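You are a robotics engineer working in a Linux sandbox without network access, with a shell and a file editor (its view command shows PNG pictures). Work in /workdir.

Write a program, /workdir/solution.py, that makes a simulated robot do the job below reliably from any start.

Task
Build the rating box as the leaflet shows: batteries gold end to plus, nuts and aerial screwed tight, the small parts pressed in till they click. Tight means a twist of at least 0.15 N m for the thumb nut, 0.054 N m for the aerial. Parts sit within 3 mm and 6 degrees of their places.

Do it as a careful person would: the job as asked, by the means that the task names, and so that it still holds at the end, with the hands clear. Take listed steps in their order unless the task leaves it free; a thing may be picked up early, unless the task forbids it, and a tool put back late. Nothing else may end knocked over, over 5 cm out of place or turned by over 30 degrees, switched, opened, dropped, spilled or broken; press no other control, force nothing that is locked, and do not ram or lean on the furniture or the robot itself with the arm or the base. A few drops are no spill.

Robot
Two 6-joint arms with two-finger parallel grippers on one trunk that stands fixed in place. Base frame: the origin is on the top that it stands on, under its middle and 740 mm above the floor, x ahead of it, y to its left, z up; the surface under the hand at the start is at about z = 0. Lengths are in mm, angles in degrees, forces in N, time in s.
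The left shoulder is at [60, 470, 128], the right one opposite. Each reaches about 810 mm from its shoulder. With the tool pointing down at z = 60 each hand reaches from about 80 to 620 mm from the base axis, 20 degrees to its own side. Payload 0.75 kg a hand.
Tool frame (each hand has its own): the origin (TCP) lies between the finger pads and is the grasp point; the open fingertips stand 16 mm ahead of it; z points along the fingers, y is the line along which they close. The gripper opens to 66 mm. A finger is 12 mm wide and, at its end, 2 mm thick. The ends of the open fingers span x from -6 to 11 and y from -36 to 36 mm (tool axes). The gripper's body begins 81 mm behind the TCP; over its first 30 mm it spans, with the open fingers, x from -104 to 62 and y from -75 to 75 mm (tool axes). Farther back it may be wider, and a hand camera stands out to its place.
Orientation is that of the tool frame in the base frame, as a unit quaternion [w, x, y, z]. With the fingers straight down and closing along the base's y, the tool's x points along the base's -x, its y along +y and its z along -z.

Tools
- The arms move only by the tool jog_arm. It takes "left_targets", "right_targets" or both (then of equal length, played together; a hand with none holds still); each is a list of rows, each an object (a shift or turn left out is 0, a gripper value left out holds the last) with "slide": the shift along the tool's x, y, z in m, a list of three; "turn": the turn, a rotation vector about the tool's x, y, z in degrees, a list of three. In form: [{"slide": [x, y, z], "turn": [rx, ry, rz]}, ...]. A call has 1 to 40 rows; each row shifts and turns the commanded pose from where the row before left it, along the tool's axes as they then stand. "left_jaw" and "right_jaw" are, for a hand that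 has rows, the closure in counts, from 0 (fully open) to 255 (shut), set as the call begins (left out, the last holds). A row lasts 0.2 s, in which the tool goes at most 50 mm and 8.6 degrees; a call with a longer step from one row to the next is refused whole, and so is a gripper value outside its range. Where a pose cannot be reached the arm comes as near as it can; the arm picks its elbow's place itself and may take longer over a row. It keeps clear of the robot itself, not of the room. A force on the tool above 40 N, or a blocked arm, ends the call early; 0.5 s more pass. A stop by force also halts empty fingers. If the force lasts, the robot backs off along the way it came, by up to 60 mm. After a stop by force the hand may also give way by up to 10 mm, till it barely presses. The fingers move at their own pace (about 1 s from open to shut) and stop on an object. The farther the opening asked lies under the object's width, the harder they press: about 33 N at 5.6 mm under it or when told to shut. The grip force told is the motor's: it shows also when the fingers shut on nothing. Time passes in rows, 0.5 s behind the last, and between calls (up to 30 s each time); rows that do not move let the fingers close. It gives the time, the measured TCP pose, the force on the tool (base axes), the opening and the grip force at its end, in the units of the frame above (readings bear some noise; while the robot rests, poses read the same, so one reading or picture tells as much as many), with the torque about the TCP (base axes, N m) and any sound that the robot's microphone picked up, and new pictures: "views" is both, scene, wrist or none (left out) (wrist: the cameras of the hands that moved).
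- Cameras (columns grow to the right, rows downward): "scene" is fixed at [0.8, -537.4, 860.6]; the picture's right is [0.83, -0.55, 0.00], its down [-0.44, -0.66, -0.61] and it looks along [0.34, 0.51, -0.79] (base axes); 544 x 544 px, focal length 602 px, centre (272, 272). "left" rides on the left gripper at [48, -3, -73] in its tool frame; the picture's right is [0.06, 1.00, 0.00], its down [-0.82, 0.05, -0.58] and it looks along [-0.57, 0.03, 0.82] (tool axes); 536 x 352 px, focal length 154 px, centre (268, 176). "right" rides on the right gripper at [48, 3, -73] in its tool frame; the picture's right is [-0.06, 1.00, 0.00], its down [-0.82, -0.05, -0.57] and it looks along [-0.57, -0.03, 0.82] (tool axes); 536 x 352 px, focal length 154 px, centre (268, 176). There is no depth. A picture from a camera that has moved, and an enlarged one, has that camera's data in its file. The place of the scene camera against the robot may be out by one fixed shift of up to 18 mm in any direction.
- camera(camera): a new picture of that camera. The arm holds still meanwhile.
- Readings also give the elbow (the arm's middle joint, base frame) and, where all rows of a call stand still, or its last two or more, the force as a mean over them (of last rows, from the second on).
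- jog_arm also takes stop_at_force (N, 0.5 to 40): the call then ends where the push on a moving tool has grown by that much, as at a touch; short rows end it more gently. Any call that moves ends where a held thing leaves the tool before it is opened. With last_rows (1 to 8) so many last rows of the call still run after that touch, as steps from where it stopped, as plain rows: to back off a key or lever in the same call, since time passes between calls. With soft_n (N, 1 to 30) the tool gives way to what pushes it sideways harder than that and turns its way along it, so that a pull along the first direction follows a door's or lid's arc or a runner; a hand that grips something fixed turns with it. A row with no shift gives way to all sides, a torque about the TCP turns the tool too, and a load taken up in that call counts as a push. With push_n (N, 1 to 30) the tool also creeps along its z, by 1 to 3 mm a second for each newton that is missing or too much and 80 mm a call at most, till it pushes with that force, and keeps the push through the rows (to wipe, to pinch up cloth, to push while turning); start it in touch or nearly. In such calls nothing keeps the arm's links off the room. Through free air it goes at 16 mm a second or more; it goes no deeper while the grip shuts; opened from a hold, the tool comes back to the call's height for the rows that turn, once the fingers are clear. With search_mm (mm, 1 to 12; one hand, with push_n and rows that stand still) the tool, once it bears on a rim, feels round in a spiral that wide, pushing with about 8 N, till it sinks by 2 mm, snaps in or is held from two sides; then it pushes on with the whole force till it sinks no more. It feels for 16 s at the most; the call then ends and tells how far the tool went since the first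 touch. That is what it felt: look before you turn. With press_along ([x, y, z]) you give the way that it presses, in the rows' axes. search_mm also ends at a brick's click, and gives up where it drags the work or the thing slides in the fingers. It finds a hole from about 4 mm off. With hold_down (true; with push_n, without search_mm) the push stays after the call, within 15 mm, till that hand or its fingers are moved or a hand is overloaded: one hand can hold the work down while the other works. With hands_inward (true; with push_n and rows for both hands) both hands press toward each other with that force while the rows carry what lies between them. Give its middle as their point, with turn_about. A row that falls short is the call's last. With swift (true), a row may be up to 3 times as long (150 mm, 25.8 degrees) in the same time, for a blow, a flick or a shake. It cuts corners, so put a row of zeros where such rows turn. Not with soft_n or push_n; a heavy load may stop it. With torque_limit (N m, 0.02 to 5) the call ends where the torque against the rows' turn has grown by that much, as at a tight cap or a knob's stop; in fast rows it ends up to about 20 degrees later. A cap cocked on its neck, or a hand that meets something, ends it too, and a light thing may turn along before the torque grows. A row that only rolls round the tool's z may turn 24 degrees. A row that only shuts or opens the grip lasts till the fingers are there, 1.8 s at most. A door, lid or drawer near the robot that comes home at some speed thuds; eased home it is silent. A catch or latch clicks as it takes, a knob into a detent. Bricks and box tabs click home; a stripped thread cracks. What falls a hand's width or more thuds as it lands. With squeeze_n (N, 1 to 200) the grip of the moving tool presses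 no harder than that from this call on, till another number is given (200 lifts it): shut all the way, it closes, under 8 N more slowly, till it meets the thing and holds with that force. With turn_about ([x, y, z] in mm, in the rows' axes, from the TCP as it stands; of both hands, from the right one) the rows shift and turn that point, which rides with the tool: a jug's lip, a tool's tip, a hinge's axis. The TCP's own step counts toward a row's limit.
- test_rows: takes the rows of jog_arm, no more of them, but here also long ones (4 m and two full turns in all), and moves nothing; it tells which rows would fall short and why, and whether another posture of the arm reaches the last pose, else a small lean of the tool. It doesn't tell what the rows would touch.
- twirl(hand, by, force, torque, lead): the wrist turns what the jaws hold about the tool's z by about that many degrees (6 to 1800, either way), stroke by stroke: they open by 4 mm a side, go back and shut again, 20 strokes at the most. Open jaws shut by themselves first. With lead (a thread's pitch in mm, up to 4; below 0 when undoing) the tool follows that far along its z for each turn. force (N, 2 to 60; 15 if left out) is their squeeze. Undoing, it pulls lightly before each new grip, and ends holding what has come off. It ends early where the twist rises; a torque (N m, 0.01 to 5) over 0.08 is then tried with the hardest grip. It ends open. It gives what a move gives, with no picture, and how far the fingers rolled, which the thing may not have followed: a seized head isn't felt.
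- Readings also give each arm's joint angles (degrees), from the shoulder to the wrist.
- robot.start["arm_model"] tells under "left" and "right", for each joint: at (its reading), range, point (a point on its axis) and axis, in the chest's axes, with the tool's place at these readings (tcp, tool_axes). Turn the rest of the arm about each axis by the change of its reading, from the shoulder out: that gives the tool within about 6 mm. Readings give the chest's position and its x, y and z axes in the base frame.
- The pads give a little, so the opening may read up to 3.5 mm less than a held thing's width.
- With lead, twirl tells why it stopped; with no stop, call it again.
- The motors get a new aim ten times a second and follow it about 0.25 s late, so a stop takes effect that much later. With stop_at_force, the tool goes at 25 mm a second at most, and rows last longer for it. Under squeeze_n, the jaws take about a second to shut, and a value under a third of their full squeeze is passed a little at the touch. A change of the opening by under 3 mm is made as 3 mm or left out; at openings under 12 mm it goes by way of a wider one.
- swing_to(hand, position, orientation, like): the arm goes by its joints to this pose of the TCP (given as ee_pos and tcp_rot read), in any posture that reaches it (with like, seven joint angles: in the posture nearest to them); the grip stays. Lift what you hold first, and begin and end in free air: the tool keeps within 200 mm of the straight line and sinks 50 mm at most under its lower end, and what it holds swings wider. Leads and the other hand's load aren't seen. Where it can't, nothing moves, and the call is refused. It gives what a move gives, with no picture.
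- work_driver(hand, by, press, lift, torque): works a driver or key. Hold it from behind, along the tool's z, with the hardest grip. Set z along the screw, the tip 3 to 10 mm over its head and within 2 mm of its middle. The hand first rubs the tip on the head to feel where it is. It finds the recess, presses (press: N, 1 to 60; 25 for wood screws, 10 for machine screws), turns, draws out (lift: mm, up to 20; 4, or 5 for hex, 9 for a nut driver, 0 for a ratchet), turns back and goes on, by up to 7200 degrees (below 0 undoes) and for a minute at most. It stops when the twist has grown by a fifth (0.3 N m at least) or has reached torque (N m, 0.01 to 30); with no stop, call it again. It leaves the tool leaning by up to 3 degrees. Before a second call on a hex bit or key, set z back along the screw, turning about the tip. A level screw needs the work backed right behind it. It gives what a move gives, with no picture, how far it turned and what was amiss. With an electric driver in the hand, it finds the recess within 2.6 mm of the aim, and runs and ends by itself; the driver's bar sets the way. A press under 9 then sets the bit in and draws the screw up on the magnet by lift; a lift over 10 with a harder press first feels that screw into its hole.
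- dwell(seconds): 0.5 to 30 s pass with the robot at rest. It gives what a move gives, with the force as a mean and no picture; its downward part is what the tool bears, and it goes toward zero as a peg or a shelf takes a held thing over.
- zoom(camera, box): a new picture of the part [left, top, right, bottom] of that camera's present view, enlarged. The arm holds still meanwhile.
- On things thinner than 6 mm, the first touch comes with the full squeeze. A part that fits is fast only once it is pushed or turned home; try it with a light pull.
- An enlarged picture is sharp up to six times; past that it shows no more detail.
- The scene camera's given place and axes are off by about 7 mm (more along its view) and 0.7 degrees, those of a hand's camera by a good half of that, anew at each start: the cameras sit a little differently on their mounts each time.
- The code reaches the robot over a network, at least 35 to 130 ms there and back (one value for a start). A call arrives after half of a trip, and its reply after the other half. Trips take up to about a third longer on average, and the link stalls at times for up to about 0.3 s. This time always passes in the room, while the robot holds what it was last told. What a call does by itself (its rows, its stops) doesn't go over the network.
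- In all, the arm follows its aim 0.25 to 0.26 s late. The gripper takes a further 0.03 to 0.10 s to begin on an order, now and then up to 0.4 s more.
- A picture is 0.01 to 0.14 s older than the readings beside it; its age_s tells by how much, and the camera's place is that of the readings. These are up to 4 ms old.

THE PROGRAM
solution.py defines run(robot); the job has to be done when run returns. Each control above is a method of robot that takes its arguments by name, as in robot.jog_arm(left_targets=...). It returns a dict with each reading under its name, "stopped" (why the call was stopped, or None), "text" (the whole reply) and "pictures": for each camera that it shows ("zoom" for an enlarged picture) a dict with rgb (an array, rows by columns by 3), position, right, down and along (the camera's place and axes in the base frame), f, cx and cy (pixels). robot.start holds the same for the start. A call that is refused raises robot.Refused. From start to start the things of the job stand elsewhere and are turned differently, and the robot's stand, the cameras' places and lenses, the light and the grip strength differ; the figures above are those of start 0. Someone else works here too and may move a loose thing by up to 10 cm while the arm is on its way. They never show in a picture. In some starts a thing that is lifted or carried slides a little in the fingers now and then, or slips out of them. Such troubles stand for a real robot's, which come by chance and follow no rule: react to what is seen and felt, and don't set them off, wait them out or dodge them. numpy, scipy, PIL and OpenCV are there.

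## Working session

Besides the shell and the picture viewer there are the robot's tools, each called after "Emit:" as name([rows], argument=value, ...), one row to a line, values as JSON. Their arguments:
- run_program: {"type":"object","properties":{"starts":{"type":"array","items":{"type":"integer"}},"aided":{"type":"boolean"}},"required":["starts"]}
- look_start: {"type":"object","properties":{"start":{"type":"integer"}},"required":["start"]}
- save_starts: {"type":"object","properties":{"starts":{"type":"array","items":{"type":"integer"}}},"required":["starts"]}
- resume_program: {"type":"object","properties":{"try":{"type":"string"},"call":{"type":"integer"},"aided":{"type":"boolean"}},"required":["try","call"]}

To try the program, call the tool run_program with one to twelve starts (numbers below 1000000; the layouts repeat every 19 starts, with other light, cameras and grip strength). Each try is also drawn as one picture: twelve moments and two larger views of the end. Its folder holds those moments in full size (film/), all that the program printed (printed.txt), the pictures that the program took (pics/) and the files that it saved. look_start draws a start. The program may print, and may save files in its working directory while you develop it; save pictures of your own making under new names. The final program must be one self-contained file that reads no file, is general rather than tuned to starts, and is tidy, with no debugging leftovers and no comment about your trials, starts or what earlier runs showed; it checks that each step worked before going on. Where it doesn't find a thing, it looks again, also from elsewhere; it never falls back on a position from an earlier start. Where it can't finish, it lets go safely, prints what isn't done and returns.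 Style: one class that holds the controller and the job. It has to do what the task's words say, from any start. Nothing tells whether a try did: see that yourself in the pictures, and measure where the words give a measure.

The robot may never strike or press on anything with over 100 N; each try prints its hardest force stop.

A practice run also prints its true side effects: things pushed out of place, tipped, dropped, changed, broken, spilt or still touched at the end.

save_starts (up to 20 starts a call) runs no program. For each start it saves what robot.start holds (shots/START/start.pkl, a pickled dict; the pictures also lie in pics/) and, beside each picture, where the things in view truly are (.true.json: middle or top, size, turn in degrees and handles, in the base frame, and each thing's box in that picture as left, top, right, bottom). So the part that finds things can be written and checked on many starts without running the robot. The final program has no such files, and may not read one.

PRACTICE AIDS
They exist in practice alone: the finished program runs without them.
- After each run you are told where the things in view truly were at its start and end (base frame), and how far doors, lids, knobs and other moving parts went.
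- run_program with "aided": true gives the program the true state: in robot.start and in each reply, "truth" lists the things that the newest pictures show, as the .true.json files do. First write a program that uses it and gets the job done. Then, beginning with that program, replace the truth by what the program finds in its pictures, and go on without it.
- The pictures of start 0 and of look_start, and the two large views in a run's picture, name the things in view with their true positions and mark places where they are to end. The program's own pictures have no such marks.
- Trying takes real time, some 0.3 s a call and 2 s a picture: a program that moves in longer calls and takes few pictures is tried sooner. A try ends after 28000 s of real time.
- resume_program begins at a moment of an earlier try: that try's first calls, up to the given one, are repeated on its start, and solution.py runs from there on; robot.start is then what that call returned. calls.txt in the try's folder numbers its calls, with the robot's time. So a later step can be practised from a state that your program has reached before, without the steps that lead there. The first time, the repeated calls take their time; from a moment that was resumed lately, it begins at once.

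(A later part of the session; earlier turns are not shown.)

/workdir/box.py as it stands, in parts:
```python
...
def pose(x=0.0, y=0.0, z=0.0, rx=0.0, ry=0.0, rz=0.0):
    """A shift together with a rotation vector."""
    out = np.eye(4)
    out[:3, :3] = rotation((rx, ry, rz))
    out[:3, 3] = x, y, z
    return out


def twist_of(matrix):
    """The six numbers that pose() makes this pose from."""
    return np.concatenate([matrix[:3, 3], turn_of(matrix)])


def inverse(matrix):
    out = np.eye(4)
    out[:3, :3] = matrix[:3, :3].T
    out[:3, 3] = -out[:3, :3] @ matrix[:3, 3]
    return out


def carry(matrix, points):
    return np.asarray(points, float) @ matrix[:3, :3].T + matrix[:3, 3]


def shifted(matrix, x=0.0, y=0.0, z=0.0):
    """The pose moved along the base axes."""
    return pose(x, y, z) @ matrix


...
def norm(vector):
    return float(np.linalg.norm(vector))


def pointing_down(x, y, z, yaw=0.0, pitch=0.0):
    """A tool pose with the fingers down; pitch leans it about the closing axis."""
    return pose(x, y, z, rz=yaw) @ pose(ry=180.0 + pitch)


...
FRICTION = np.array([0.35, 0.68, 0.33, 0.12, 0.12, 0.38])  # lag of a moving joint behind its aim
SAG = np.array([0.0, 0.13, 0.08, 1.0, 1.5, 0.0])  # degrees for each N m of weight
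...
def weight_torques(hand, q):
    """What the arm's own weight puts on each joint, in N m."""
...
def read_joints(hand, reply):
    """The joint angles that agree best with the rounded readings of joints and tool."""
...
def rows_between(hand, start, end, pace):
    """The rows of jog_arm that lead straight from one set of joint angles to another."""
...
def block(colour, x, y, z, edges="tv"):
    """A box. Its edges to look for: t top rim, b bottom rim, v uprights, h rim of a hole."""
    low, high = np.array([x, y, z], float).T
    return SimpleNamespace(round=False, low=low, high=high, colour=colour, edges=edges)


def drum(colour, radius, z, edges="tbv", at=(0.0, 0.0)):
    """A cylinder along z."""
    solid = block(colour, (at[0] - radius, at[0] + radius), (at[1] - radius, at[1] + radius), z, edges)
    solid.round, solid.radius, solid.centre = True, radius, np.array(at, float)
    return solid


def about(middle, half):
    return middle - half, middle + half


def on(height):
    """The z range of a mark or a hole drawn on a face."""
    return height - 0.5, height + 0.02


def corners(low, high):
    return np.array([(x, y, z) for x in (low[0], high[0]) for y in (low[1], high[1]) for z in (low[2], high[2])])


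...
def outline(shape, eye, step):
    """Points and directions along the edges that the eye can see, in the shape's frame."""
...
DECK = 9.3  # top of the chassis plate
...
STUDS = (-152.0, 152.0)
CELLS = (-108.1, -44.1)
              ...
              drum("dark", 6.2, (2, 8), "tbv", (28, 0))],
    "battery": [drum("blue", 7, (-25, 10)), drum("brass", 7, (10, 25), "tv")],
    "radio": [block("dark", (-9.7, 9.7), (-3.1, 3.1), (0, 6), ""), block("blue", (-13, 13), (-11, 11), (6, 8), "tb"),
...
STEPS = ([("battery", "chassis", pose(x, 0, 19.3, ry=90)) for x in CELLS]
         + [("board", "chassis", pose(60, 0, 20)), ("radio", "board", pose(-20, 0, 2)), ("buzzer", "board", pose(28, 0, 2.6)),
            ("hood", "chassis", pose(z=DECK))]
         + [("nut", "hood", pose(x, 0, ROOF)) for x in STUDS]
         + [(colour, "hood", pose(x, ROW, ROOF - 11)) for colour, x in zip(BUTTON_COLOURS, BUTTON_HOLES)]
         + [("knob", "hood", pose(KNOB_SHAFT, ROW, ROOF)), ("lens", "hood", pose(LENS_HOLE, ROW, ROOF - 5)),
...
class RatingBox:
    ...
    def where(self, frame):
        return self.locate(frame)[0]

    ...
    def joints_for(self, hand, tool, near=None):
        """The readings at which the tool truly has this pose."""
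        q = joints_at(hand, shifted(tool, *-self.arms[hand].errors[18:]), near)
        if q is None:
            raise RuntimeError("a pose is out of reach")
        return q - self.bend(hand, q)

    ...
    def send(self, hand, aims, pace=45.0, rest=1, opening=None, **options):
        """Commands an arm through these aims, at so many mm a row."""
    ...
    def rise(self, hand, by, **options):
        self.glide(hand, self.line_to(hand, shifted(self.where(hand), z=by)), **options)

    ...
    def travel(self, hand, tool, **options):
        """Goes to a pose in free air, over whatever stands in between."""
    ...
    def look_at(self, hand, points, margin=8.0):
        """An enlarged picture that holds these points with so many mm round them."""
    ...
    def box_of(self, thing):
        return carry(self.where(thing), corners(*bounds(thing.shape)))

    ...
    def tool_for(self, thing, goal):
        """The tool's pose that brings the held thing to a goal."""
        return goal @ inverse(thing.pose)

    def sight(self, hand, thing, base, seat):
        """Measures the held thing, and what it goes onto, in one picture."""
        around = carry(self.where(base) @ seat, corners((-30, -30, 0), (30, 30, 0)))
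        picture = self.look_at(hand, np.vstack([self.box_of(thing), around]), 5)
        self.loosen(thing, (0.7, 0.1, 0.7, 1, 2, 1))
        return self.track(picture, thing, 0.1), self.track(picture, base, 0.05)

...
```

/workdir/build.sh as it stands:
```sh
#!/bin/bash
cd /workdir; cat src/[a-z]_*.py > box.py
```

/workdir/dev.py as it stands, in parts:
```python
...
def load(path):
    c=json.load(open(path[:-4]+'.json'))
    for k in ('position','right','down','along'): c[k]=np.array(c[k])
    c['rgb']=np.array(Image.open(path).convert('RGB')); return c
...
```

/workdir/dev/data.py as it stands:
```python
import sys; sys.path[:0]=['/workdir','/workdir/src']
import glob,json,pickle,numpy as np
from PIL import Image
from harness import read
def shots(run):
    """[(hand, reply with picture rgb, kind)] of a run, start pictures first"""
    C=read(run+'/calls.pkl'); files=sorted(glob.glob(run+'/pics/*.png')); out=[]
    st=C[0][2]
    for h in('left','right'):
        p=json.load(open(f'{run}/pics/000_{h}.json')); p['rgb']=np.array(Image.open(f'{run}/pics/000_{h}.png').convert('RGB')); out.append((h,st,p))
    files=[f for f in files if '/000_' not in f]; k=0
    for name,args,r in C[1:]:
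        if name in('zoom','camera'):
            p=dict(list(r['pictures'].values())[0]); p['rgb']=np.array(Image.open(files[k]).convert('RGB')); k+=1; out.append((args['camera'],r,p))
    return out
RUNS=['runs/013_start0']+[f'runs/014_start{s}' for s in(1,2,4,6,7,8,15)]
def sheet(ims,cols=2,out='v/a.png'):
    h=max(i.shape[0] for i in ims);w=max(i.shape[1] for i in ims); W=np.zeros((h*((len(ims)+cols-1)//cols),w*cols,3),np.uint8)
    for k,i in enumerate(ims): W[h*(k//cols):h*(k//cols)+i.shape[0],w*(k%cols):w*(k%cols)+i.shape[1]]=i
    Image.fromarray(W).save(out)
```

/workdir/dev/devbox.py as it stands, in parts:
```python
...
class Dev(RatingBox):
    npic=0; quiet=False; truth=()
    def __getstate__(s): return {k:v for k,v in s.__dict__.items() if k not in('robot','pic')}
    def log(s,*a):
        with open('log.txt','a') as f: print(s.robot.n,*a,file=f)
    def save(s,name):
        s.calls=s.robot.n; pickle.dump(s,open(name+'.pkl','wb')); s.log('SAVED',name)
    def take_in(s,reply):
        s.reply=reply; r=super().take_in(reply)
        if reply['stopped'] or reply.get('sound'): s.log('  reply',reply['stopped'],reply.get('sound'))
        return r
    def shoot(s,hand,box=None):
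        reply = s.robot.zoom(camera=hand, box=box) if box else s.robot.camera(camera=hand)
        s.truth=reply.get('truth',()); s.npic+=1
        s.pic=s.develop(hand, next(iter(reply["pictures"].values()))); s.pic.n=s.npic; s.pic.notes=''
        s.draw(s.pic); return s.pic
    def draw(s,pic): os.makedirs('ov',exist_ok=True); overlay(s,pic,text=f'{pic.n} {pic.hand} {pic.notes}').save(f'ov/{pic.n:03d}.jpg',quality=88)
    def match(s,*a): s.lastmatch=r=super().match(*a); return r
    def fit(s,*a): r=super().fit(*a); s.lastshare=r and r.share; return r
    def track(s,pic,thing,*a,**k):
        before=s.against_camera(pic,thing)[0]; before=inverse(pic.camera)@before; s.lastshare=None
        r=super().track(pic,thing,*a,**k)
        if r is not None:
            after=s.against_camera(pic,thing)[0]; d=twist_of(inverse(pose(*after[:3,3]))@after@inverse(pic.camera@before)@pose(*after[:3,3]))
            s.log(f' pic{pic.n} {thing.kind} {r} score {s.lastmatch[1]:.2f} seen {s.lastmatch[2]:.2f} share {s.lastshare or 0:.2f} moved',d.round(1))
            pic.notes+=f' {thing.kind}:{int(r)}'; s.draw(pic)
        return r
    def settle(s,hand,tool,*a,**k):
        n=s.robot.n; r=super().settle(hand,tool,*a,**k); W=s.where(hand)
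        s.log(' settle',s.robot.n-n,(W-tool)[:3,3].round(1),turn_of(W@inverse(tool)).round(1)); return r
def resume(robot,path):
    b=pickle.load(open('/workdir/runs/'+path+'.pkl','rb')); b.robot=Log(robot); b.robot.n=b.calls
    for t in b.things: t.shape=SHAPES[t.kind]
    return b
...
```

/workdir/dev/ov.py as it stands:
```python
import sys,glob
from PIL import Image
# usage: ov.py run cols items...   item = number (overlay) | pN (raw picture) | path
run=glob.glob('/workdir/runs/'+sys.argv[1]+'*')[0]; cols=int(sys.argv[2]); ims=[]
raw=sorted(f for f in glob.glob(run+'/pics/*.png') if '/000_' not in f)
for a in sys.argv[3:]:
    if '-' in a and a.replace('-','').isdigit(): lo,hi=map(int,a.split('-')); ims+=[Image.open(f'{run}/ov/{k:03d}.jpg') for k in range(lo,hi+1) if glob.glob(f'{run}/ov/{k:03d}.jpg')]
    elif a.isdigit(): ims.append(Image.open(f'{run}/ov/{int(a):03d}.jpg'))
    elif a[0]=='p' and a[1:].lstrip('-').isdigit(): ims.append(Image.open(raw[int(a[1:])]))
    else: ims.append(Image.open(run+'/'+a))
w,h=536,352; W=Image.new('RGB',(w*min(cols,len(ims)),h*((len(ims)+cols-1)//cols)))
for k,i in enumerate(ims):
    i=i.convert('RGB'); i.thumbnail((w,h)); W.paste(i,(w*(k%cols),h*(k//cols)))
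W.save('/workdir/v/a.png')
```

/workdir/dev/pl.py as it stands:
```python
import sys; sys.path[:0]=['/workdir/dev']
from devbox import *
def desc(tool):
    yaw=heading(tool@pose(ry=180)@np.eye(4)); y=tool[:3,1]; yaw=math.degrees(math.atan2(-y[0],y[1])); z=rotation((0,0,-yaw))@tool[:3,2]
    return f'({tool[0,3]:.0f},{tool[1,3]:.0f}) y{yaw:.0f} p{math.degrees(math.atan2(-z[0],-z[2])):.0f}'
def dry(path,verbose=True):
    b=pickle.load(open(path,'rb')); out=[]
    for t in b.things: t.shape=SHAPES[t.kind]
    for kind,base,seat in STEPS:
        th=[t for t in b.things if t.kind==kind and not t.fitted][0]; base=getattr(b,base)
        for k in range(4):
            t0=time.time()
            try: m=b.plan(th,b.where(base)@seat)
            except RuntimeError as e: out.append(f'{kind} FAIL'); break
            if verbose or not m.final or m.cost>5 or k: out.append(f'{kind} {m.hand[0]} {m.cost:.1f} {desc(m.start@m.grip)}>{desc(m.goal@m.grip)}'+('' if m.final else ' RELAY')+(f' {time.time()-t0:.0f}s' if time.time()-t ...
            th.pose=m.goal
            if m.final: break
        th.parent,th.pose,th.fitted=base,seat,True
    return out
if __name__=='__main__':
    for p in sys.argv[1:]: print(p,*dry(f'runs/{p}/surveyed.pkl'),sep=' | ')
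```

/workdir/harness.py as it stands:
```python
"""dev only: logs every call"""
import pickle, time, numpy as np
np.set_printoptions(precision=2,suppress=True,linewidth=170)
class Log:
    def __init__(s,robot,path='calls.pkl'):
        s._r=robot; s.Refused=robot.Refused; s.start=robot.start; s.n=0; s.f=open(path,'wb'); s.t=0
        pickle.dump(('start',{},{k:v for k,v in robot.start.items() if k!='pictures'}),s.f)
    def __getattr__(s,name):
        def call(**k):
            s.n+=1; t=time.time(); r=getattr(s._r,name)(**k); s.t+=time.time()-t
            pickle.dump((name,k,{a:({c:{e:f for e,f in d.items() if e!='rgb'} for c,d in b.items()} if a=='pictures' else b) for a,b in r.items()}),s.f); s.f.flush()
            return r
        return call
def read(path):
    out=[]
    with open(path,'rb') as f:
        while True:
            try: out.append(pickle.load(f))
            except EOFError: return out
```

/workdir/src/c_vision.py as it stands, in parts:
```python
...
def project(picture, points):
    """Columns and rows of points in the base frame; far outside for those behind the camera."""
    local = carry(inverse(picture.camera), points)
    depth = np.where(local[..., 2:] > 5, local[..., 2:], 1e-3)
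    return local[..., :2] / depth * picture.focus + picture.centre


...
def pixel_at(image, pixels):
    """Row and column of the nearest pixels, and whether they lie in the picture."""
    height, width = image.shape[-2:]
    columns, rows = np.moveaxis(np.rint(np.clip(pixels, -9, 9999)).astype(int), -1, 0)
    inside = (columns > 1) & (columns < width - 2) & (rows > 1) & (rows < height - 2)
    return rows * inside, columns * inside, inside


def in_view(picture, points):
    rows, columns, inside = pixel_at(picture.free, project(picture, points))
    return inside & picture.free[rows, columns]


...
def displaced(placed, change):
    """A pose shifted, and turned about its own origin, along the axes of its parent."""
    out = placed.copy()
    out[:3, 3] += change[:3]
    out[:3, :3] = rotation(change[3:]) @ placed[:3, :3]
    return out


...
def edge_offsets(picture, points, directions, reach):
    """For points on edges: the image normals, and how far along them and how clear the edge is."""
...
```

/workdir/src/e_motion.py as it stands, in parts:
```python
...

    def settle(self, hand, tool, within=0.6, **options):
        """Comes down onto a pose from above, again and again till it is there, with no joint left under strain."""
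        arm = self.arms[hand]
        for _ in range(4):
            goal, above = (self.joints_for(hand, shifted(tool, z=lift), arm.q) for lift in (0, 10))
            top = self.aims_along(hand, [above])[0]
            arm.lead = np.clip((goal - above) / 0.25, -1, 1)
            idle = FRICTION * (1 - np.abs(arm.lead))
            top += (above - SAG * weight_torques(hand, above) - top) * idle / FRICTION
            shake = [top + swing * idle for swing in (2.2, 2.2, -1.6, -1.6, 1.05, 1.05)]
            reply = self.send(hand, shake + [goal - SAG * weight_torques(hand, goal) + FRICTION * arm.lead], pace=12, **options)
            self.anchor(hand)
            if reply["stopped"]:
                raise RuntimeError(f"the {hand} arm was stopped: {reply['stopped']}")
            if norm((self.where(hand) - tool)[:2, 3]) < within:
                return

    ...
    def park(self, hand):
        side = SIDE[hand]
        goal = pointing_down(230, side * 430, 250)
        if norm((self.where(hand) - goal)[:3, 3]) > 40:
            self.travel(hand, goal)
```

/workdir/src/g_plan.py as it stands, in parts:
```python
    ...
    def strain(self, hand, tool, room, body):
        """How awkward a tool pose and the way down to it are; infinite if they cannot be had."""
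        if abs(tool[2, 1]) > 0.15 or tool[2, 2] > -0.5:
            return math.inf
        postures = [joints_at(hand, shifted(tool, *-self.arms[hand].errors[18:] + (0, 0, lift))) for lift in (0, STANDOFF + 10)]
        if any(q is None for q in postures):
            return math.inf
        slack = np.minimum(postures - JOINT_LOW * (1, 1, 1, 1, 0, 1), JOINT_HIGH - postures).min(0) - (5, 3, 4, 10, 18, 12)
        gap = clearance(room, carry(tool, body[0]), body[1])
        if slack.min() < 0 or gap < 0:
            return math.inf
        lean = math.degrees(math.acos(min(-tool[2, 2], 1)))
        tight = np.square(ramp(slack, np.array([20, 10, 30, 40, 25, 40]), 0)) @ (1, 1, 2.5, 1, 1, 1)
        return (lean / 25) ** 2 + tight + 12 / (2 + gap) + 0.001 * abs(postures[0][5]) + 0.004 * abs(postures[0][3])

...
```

```bash
cd /workdir; cat runs/017_start2/log.txt | cut -c1-120; python dev/ov.py 017 2 17-20
```

```text
38  pic17 battery True score 0.86 seen 1.00 share 0.76 moved [-3.2  4.8  0.6  0.8  0.3  4.1]
42  settle 4 [ 0.8 -0.3  0.6] [-0.  -0.1 -0.2]
43  pic18 battery True score 0.82 seen 1.00 share 0.71 moved [-0.6 -0.8  1.5  0.3 -0.2  0. ]
47  settle 4 [-0.3  0.1  0.2] [-0.2 -0.1  0.1]
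52  pic19 battery True score 0.75 seen 0.85 share 0.84 moved [ 0.  -0.8 -0.4 -3.8  0.1  0.2]
52  pic19 chassis True score 0.94 seen 0.43 share 0.71 moved [ 2.2 -5.3  4.5 -0.6 -0.8 -0.1]
56  settle 4 [-1.   0.7 -2. ] [0.3 0.2 0. ]
57  pic20 battery True score 0.70 seen 0.84 share 0.85 moved [-0.   0.2  0.3  0.2 -0.  -0.2]
57  pic20 chassis True score 0.89 seen 0.44 share 0.75 moved [-0.2  0.7  0.9  0.3 -0.5  0. ]
57 SAVED hover
```

View /workdir/v/a.png

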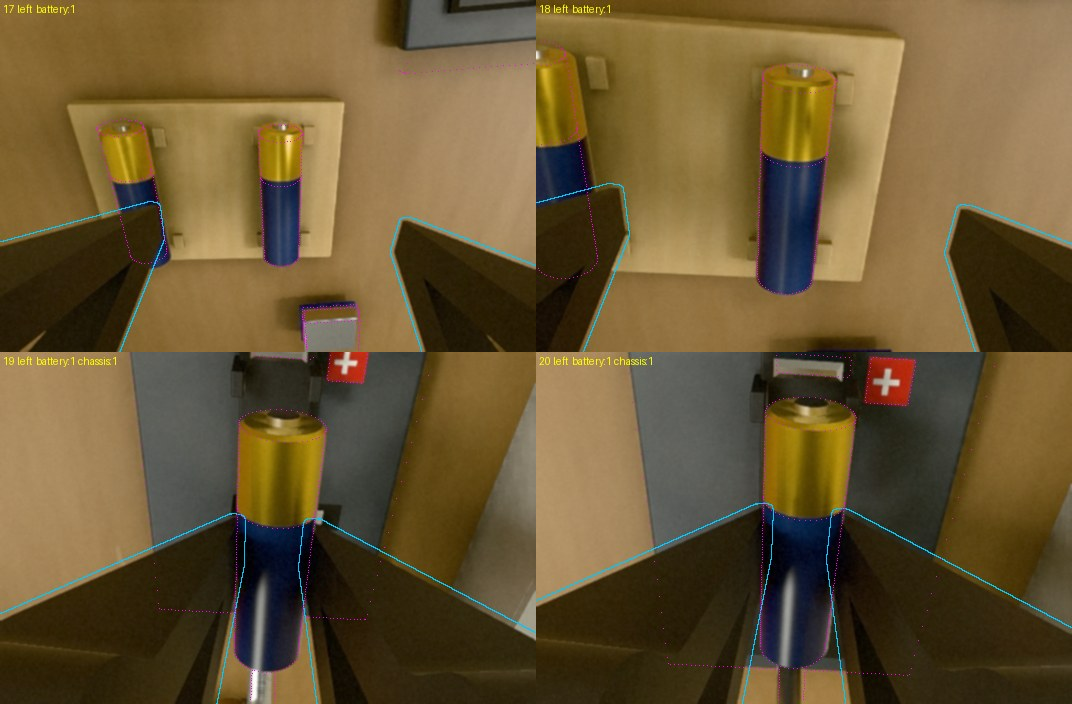

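```bash
cd /workdir; cat > dev/t.py <<'E'
from pl import *
from harness import read
C=read('runs/017_start2/calls.pkl')
for i,(n,k,r) in enumerate(C):
    if n=='jog_arm':
        q=read_joints('left',r); print(36+i,len(k['left_targets']),q,r['left_ee_pos'],r['left_wrist_force'],r['time_s'])
print([(t['name'],t['size']) for n,k,r in read('runs/016_start18/calls.pkl') for t in r.get('truth',[]) if 'rest' in t['name'] or 'aerial' in t['name'] or 'battery' in t['name']][-4:])
print({t['name'] for n,k,r in read('runs/016_start18/calls.pkl')+C for t in r.get('truth',[])})
print(C[-2][2]['text'])
E
python dev/t.py
```

```text
37 11 [ 34.97  12.87 105.82  -1.89  63.13 115.71] [376.2, 256.0, 63.7] [-1.0, 0.7, -0.3] 46.2
39 9 [ 34.88  14.   107.91  -2.51  60.03 120.13] [374.7, 259.9, 46.7] [-0.1, -0.8, 1.0] 48.8
40 10 [ 34.43  14.16 107.98  -2.67  59.92 119.93] [376.4, 262.9, 45.3] [1.1, -0.7, 1.6] 51.3
41 10 [ 34.97  13.9  108.82  -2.63  59.18 120.51] [372.4, 261.1, 43.3] [-1.8, 0.7, 0.7] 53.9
42 11 [ 34.69  14.08 108.06  -2.69  59.69 119.91] [375.8, 261.2, 45.5] [-0.5, 1.0, 0.4] 56.7
44 11 [ 34.93  14.02 107.61  -2.92  60.33 120.59] [375.9, 260.1, 47.9] [0.1, -0.4, 0.2] 59.6
45 10 [ 35.29  13.89 108.47  -3.09  59.61 121.03] [372.7, 260.0, 45.0] [0.3, -0.7, 1.7] 62.1
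46 11 [ 34.95  14.14 107.66  -3.06  60.35 120.32] [375.7, 260.7, 47.0] [-0.4, -0.5, 0.7] 64.9
47 10 [ 35.01  13.77 108.26  -2.89  59.78 120.63] [374.1, 260.6, 46.7] [1.5, -0.3, 1.2] 67.5
48 5 [ 35.01  15.89 109.46  -2.88  56.52 120.62] [374.1, 260.2, 27.2] [1.3, -0.6, 1.2] 69.1
49 3 [ 35.    16.13 109.43  -3.29  56.68 120.82] [374.3, 261.6, 25.9] [-0.9, 0.7, 2.3] 70.6
50 6 [ 35.    11.76 106.64  -3.52  63.84 120.82] [374.1, 263.5, 67.6] [-0.6, -0.7, -1.5] 72.4
51 25 [ 65.67  46.96  46.07   1.32  80.18 -26.28] [296.1, -63.2, 75.1] [-0.3, 1.6, -1.0] 78.1
53 11 [ 66.41  52.71  40.06  -0.8   84.14 -24.77] [296.7, -65.2, 48.4] [1.2, -2.1, 1.4] 81.2
54 12 [ 66.49  52.01  40.58  -0.61  83.48 -25.31] [295.9, -67.0, 53.0] [-1.1, 1.8, -0.9] 84.2
55 10 [ 66.48  52.39  39.55  -0.88  84.14 -25.24] [297.2, -67.5, 54.5] [0.3, -1.3, 1.3] 86.8
56 12 [ 66.52  52.26  40.31  -0.7   83.93 -25.17] [295.5, -66.1, 51.8] [0.6, 1.1, -0.6] 89.8
[('battery', [50.0, 14.0, 14.0]), ('battery', [50.0, 14.0, 14.0]), ('battery', [50.0, 14.0, 14.0]), ('battery', [50.0, 14.0, 14.0])]
{'buzzer', 'red push button', 'green push button', 'battery', 'thumb nut', 'yellow push button', 'circuit board', 'radio module', 'rating box chassis', 'volume knob', 'blue push button', 'lamp lens', 'rating box hood', 'orange push button'}
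time_s: 89.8
left_ee_pos: [295.5, -66.1, 51.8]
left_tcp_rot: [0.031, 0.717, 0.696, -0.005]
left_wrist_force: [0.6, 1.1, -0.6]
left_wrist_torque: [-0.03, -0.02, 0.01]
left_opening: 12.8
left_grip_force: 32.8
left_joint angles: [66.5, 52.3, 0.0, 40.3, -0.7, 83.9, -25.2]
left_elbow: [169.2, 219.0, 265.0]
right_ee_pos: [219.3, -419.9, 249.7]
right_tcp_rot: [-0.017, 0.053, 0.998, 0.019]
right_wrist_force: [0.5, 0.3, -0.4]
right_wrist_torque: [-0.01, -0.02, -0.02]
right_opening: 66.0
right_grip_force: 0.1
right_joint angles: [14.3, -35.5, 0.0, 117.4, 2.7, 99.4, 20.7]
right_elbow: [-62.0, -501.1, 406.9]
left joints allow a turn about the tool's z of: [150.0, -200.0]
chest position: [0.1, -0.1, 128.0]
chest axes: [[1.0, 0.0, 0.0], [0.0, 1.0, 0.0], [0.0, 0.0, 1.0]]
```

```bash
cd /workdir; cat > solution.py <<'E'
import sys; sys.path[:0]=['/workdir/dev']
from devbox import *
def run(robot):
    b=resume(robot,'017_start2/hover'); h='left'; arm=b.arms[h]; rng=np.random.default_rng(0)
    b.rise(h,40)
    for place in (b.where(h),pointing_down(330,250,100,80)):
      b.travel(h,place)
      for name,swings,pace,rest in (('A',(2.2,2.2,-1.6,-1.6,1.05,1.05),12,1),('B',(2.2,2.2,-1.6,-1.6,1.05,1.05),3,1),('C',(0,0),3,1),('D',(2.2,2.2,-1.6,-1.6,1.05,1.05),40,2),('E',(2.5,2.5,2.5,-1,-1,-1),5,1)):
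        E=[];D=[]
        for k in range(7):
            tool=shifted(place,*rng.uniform(-1.5,1.5,3))
            goal, above,low = (b.joints_for(h, shifted(tool, z=lift), arm.q) for lift in (0, 10,-7))
            up=np.clip((above-goal)/.25,-1,1); idle=FRICTION*(1-np.abs(up)); sag=SAG*weight_torques(h,goal)
            top=above-sag+FRICTION*up
            rows=[]
            for a in [top+s*idle for s in swings]: rows+=rows_between(h,arm.aim,a,20); arm.aim=a
            a=goal-sag-FRICTION*up; rows+=rows_between(h,arm.aim,a,pace); arm.aim=a
            b.take_in(b.robot.jog_arm(left_targets=rows+[{}]*rest)); e=(b.where(h)-tool)[:3,3]; E.append(e)
            b.send(h,[low-sag-FRICTION*up],pace=2); D.append((b.where(h)-tool)[:3,3]+(0,0,7))
        E=np.array(E);D=np.array(D); print(name,'mean',E.mean(0),'sd',E.std(0),'low sd',D.std(0),'drift',(D-E).mean(0),(D-E).std(0))
      print(up)
E
```

```text
(no output)
```

Emit:
resume_program(try="017_start2", call=57)

```text
start 2: the program ran to its end; ended at 387 s after 143 calls; force stops 0; side effects: rating cell0 is still touched; picture: runs/018_start2/film.png
truly, at the start (base frame, mm): rating box chassis middle [296.0, 46.0, 33.0], turned 90.0 degrees; circuit board middle [232.0, 347.0, 22.0], turned -108.0 degrees; rating box hood middle [393.0, 8.0, 28.0], turned 89.0 degrees; battery middle [373.0, 258.0, 15.0], turned -94.0 degrees; battery middle [423.0, 255.0, 15.0], turned -94.0 degrees; radio module middle [356.0, 328.0, 8.0], turned 180.0 degrees; buzzer middle [468.0, 161.0, 8.0], turned 106.0 degrees; thumb nut middle [134.0, -181.0, 9.0], turned -107.0 degrees; thumb nut middle [282.0, -194.0, 9.0], turned -138.0 degrees; red push button middle [337.0, -233.0, 12.0], turned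 146.0 degrees; orange push button middle [92.0, -297.0, 12.0], turned 159.0 degrees; yellow push button middle [410.0, -228.0, 12.0], turned 18.0 degrees; green push button middle [196.0, 2.0, 12.0], turned -51.0 degrees; blue push button middle [503.0, -268.0, 12.0], turned 147.0 degrees; volume knob middle [312.0, -350.0, 9.0], turned 124.0 degrees; lamp lens middle [226.0, -312.0, 10.0], turned 95.0 degrees
truly, at the end (base frame, mm): rating box chassis middle [296.0, 46.0, 33.0], turned 90.0 degrees; circuit board middle [232.0, 347.0, 22.0], turned -108.0 degrees; rating box hood middle [393.0, 8.0, 28.0], turned 89.0 degrees; battery middle [335.0, 244.0, 87.0], turned -100.0 degrees; battery middle [422.0, 255.0, 15.0], turned -94.0 degrees; radio module middle [356.0, 328.0, 8.0], turned 180.0 degrees; buzzer middle [468.0, 161.0, 8.0], turned 106.0 degrees; thumb nut middle [134.0, -181.0, 9.0], turned -107.0 degrees; thumb nut middle [282.0, -194.0, 9.0], turned -138.0 degrees; red push button middle [337.0, -233.0, 12.0], turned 146.0 degrees; orange push button middle [92.0, -297.0, 12.0], turned 159.0 degrees; yellow push button middle [410.0, -228.0, 12.0], turned 18.0 degrees; green push button middle [196.0, 2.0, 12.0], turned -51.0 degrees; blue push button middle [503.0, -268.0, 12.0], turned 147.0 degrees; volume knob middle [312.0, -350.0, 9.0], turned 124.0 degrees; lamp lens middle [226.0, -312.0, 10.0], turned 95.0 degrees
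A mean [-1.52  0.7  -2.32] sd [0.56 0.68 0.5 ] low sd [0.54 0.29 1.49] drift [ 0.28 -0.19  2.15] [0.33 0.71 1.61]
B mean [-2.   -0.34  0.77] sd [0.67 0.37 2.81] low sd [0.6  0.36 0.83] drift [-0.19  0.45 -1.1 ] [0.21 0.16 2.35]
C mean [-1.9  -0.27  2.1 ] sd [0.72 0.74 1.9 ] low sd [0.75 0.53 1.58] drift [-0.   -0.12  0.56] [0.29 0.61 1.19]
D mean [-2.43 -0.24  3.62] sd [0.8  0.64 2.36] low sd [0.75 0.46 1.27] drift [ 0.15 -0.12  0.39] [0.4  0.54 2.82]
E mean [-1.04  0.17  4.22] sd [0.49 0.45 0.32] low sd [0.69 0.38 1.49] drift [ 0.02 -0.07  1.03] [0.48 0.5  1.63]
[ 0.    1.   -1.    0.01  1.    0.4 ]
A mean [-0.57 -2.01  0.16] sd [0.38 0.71 0.48] low sd [0.39 0.55 0.57] drift [ 0.17 -0.13  0.19] [0.39 0.35 0.68]
B mean [ 0.04 -2.47  0.98] sd [0.51 0.69 0.69] low sd [0.71 0.43 0.66] drift [0.21 0.03 0.86] [0.53 0.43 0.59]
C mean [ 2.11 -1.48  1.66] sd [0.62 0.97 0.73] low sd [0.75 0.61 0.47] drift [ 0.32 -0.21  1.32] [0.52 0.43 1.04]
D mean [ 2.88 -2.26  3.09] sd [0.71 0.6  0.26] low sd [0.7  0.55 0.6 ] drift [ 0.22 -0.02  0.72] [0.32 0.15 0.58]
E mean [ 5.37 -0.64  3.71] sd [0.5  0.45 0.34] low sd [0.54 0.35 0.53] drift [ 0.2  -0.27  0.46] [0.19 0.14 0.46]
[ 0. -1. -1. -0.  1.  0.]
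```

```bash
cd /workdir; python - <<'E'
s=open('dev/devbox.py').read()
s=s.replace("""            pic.notes+=f' {thing.kind}:{int(r)}'; s.draw(pic)
""","""            pic.notes+=f' {thing.kind}:{int(r)}'; s.draw(pic)
            if s.keep and norm((after-pic.camera)[:3,3])<260:
                os.makedirs('tr',exist_ok=True); pickle.dump((SimpleNamespace(rgb=pic.rgb.astype(np.float16),free=pic.free,focus=pic.focus,centre=pic.centre,camera=pic.camera.copy()),after,thing.parent if isinstance(thing.parent,str) else None),open(f'tr/{pic.n:03d}_{thing.kind}.pkl','wb'))
""").replace("npic=0; quiet=False;","npic=0; keep=True;")
open('dev/devbox.py','w').write(s)
s=open('src/e_motion.py').read()
s=s.replace("within=0.6","within=0.9").replace("pace=12, **options)\n            self.anchor","pace=8, **options)\n            self.anchor")
open('src/e_motion.py','w').write(s)
s=open('src/g_plan.py').read()
s=s.replace("(1, 1, 2.5, 1, 1, 1)","(1, 1, 5, 1, 1, 1)")
open('src/g_plan.py','w').write(s)
E
cat > dev/dims.py <<'E'
import sys,glob; sys.path[:0]=['/workdir/dev']
from devbox import *
from data import sheet
def fitdims(files,make,p0,sd,psd=(3,3,3,3,3,3),show=True):
    D=[pickle.load(open(f,'rb')) for g in files for f in sorted(glob.glob('/workdir/runs/'+g))]
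    for d in D: d[0].rgb=d[0].rgb.astype(np.float32)
    p0=np.array(p0,float); p=p0.copy(); n=len(p); X=np.zeros((len(D),6))
    for reach in (8,8,6,5,4,3,2,2,2):
        H=np.diag(1/np.square(np.r_[sd,np.tile(psd,len(D))])); g=-H@np.r_[p-p0,X.ravel()]; rs=[]
        for k,(pic,W,par) in enumerate(D):
            M=displaced(W,X[k]); eye=carry(inverse(M),pic.camera[:3,3]); L=outline(make(*p),eye,.7); P=carry(M,L[:,:3]); ok=in_view(pic,P); L=L[ok]; P=P[ok]
            N,off,cl=edge_offsets(pic,P,L[:,3:]@M[:3,:3].T,reach); u=project(pic,P); J=np.zeros((len(P),len(g)))
            for j in range(n):
                q=p.copy(); q[j]+=.02; L2=outline(make(*q),eye,.7)
                d=np.linalg.norm(L[:,None,:3]-L2[None,:,:3],axis=2)+5*(1-np.abs(L[:,3:]@L2[:,3:].T)); i=d.argmin(1); v=L2[i,:3]-L[:,:3]; v-=(v*L[:,3:]).sum(1)[:,None]*L[:,3:]; v[np.linalg.norm(v,axis=1)>.05]=0
                J[:,j]=((project(pic,carry(M,L[:,:3]+v))-u)*N).sum(1)/.02
            for j in range(6): J[:,n+6*k+j]=((project(pic,carry(displaced(M,np.eye(6)[j]*.01),L[:,:3]))-u)*N).sum(1)/.01
            w=cl/(max(.6,reach/3.5)**2+off**2)/6; H+=J.T@(w[:,None]*J); g+=J.T@(w*off); rs.append(np.mean(np.abs(off)<1.1))
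        st=np.linalg.solve(H,g); p+=st[:n]; X+=st[n:].reshape(-1,6)
    print('p',p.round(2),'+-',np.sqrt(np.diag(np.linalg.inv(H))[:n]).round(2),'share',np.round(rs,2)); print(' pose change',X.round(1).tolist())
    ims=[]
    for k,(pic,W,par) in enumerate(D):
        M=displaced(W,X[k]); im=(255*(pic.rgb.clip(0,255)/255)**.7).astype(np.uint8); P=carry(M,outline(make(*p),carry(inverse(M),pic.camera[:3,3]),.6)[:,:3])
        r,c,i=pixel_at(pic.free,project(pic,P)); im[r[i],c[i]]=(255,0,255); ims.append(im)
    return ims,[twist_of(displaced(d[1],x)) for d,x in zip(D,X)]
E
./build.sh; cat > solution.py <<'E'
import sys; sys.path[:0]=['/workdir/dev']
from devbox import *
def run(robot):
    b=resume(robot,'017_start2/hover'); h='left'; arm=b.arms[h]; th=arm.load; base=b.chassis
    b.sight(h,th,base,STEPS[0][2])
    b.rise(h,30); W=b.where(base)
    b.travel(h,shifted(b.tool_for(th,W@pose(-108,0,19)@pose(ry=90)@pose(rz=180)),z=50,y=0)); b.sight(h,th,base,STEPS[0][2])
    b.travel(h,pointing_down(250,300,200)); b.look_at(h,b.box_of(th)); b.track(b.pic,th,.1)
    for k,(x,yaw,p) in enumerate(((CELLS[0],0,-25),(CELLS[0],90,0),(CELLS[0],90,20))):
        c=carry(W,(x,0,15)); b.travel('right',pointing_down(*c,yaw,p)@pose(-25,0,-75))
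        pic=b.look_at('right',carry(W,corners((x-35,-12,9),(x+35,12,25))),3); b.track(pic,base,.05)
    b.park('right')
E
```

```text
(no output)
```

Emit:
resume_program(try="017_start2", call=57)

```text
start 2: the program ran to its end; ended at 111 s after 13 calls; force stops 0; side effects: rating cell0 is still touched; picture: runs/019_start2/film.png
truly, at the start (base frame, mm): rating box chassis middle [296.0, 46.0, 33.0], turned 90.0 degrees; circuit board middle [232.0, 347.0, 22.0], turned -108.0 degrees; rating box hood middle [393.0, 8.0, 28.0], turned 89.0 degrees; battery middle [373.0, 258.0, 15.0], turned -94.0 degrees; battery middle [423.0, 255.0, 15.0], turned -94.0 degrees; radio module middle [356.0, 328.0, 8.0], turned 180.0 degrees; buzzer middle [468.0, 161.0, 8.0], turned 106.0 degrees; thumb nut middle [134.0, -181.0, 9.0], turned -107.0 degrees; thumb nut middle [282.0, -194.0, 9.0], turned -138.0 degrees; red push button middle [337.0, -233.0, 12.0], turned 146.0 degrees; orange push button middle [92.0, -297.0, 12.0], turned 159.0 degrees; yellow push button middle [410.0, -228.0, 12.0], turned 18.0 degrees; green push button middle [196.0, 2.0, 12.0], turned -51.0 degrees; blue push button middle [503.0, -268.0, 12.0], turned 147.0 degrees; volume knob middle [312.0, -350.0, 9.0], turned 124.0 degrees; lamp lens middle [226.0, -312.0, 10.0], turned 95.0 degrees
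truly, at the end (base frame, mm): rating box chassis middle [296.0, 46.0, 33.0], turned 90.0 degrees; circuit board middle [232.0, 347.0, 22.0], turned -108.0 degrees; rating box hood middle [393.0, 8.0, 28.0], turned 89.0 degrees; battery middle [248.0, 301.0, 183.0], turned -179.0 degrees; battery middle [422.0, 255.0, 15.0], turned -94.0 degrees; radio module middle [356.0, 328.0, 8.0], turned 180.0 degrees; buzzer middle [468.0, 161.0, 8.0], turned 106.0 degrees; thumb nut middle [134.0, -181.0, 9.0], turned -107.0 degrees; thumb nut middle [282.0, -194.0, 9.0], turned -138.0 degrees; red push button middle [337.0, -233.0, 12.0], turned 146.0 degrees; orange push button middle [92.0, -297.0, 12.0], turned 159.0 degrees; yellow push button middle [410.0, -228.0, 12.0], turned 18.0 degrees; green push button middle [196.0, 2.0, 12.0], turned -51.0 degrees; blue push button middle [503.0, -268.0, 12.0], turned 147.0 degrees; volume knob middle [312.0, -350.0, 9.0], turned 124.0 degrees; lamp lens middle [226.0, -312.0, 10.0], turned 95.0 degrees
```

```bash
cd /workdir; cat > dev/t.py <<'E'
from dims import *
ims,_=fitdims(['019*/tr/*battery.pkl'],lambda a,g:[drum('blue',7,(-25,g)),drum('brass',7,(g,a),'tv')],[25,10],[2,2],psd=(5,1,5,8,8,8))
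sheet([ims[0]]+[np.array(Image.open(f'runs/019_start2/ov/{k:03d}.jpg')) for k in (24,25,26)],2)
E
python dev/t.py
```

```text
p [24.03  9.56] +- [0.23 0.22] share [0.98 0.93 0.98]
 pose change [[0.0, 1.0, 0.5, -0.7, 0.0, -0.1], [0.0, 1.0, 0.5, -0.9, 0.0, -0.0], [-1.0, 0.0, 0.6, 0.0, -0.8, 0.1]]
```

View /workdir/v/a.png

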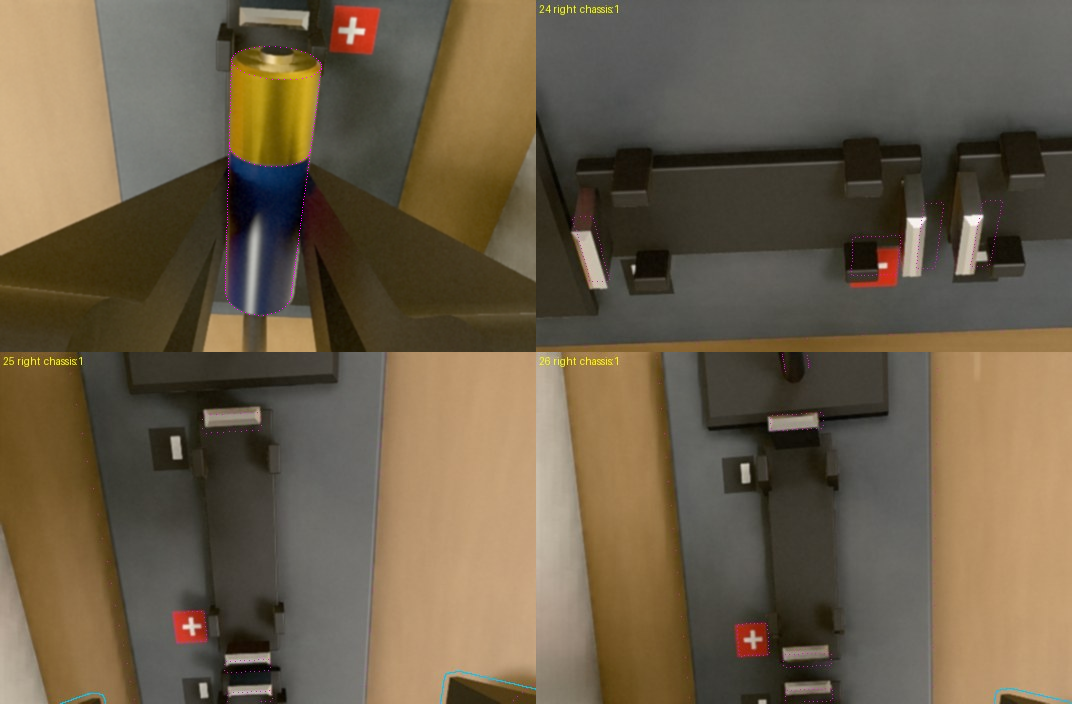

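```bash
cd /workdir; python - <<'E'
s=open('src/b_shapes.py').read()
s=s.replace('[drum("blue", 7, (-25, 10)), drum("brass", 7, (10, 25), "tv")]','[drum("blue", 7, (-24.9, 9.7)), drum("brass", 7, (9.7, 24.1), "tv")]')
open('src/b_shapes.py','w').write(s)
E
./build.sh; cat > dev/t.py <<'E'
from dims import *
import box
def make(w,px,py,pz,e,pw,ph,pt,m,mx,my,fw,fz,fl,bar):
    return ([block("dark", (-172, 172), (-w, w), (0, DECK))]
    + [block("dark", about(x, px), (-py, py), (DECK, pz), "t") for x in STUDS]
    + [drum("metal", 3.0, (12, 64.2), "v", (x, 0)) for x in STUDS]
    + [drum("pale", 4.1, (DECK, 20), "tv", (x, y)) for x in (16, 104) for y in (-14, 14)]
    + [block("metal", about(x + end, pt), (-pw, pw), (DECK, ph), "t") for x in CELLS for end in (-e, e)]
    + [block("dark", about(x, fl), (-fw, fw), (DECK, fz), "t") for x in CELLS]
    + [block(c, about(x + s*mx, m), about(-my, m), on(DECK), "t") for x in CELLS for c,s in(('red',1),('dark',-1))]
    + [block("pale", about(x + s*mx, a), about(-my, b), on(DECK+.05), "t") for x in CELLS for s,a,b in((-1,bar,.9),)])
# fix the side view by hand
f=glob.glob('runs/019*/tr/024*')[0]; pic,W,_=pickle.load(open(f,'rb')); pickle.dump((pic,W@pose(-3.5),None),open('runs/019_start2/tr/924_chassis.pkl','wb'))
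ims,P=fitdims(['019*/tr/02[1256]*chassis.pkl','019*/tr/924*'],make,[36,12,24.7,12.2,27.4,6,24,1.6,4.4,20.8,16,8,12,28,2.5],[.1,1,1,.5,.3,.5,1,.3,.5,.5,.3,1,1,1,.5],psd=(5,5,5,.7,.7,.7))
sheet(ims[1:],2)
E
python dev/t.py
```

```text
p [35.94 11.63 24.43 12.26 27.43  6.01 24.35  1.26  4.45 21.47 16.38  8.4  11.2  28.53  2.46] +- [0.07 0.09 0.08 0.14 0.03 0.07 0.21 0.03 0.03 0.06 0.06 0.03 0.21 0.11 0.17] share [0.74 0.56 0.65 0.73 0.69]
 pose change [[-0.8, -1.0, -1.2, -0.0, -0.8, 0.3], [-0.7, -0.8, -0.6, 0.2, -0.4, 0.1], [-0.3, -0.1, 1.5, 0.2, 0.7, -0.2], [-0.5, -1.0, -0.9, 0.7, -0.2, 0.6], [-0.0, 0.7, 0.5, 0.2, 1.2, 0.3]]
```

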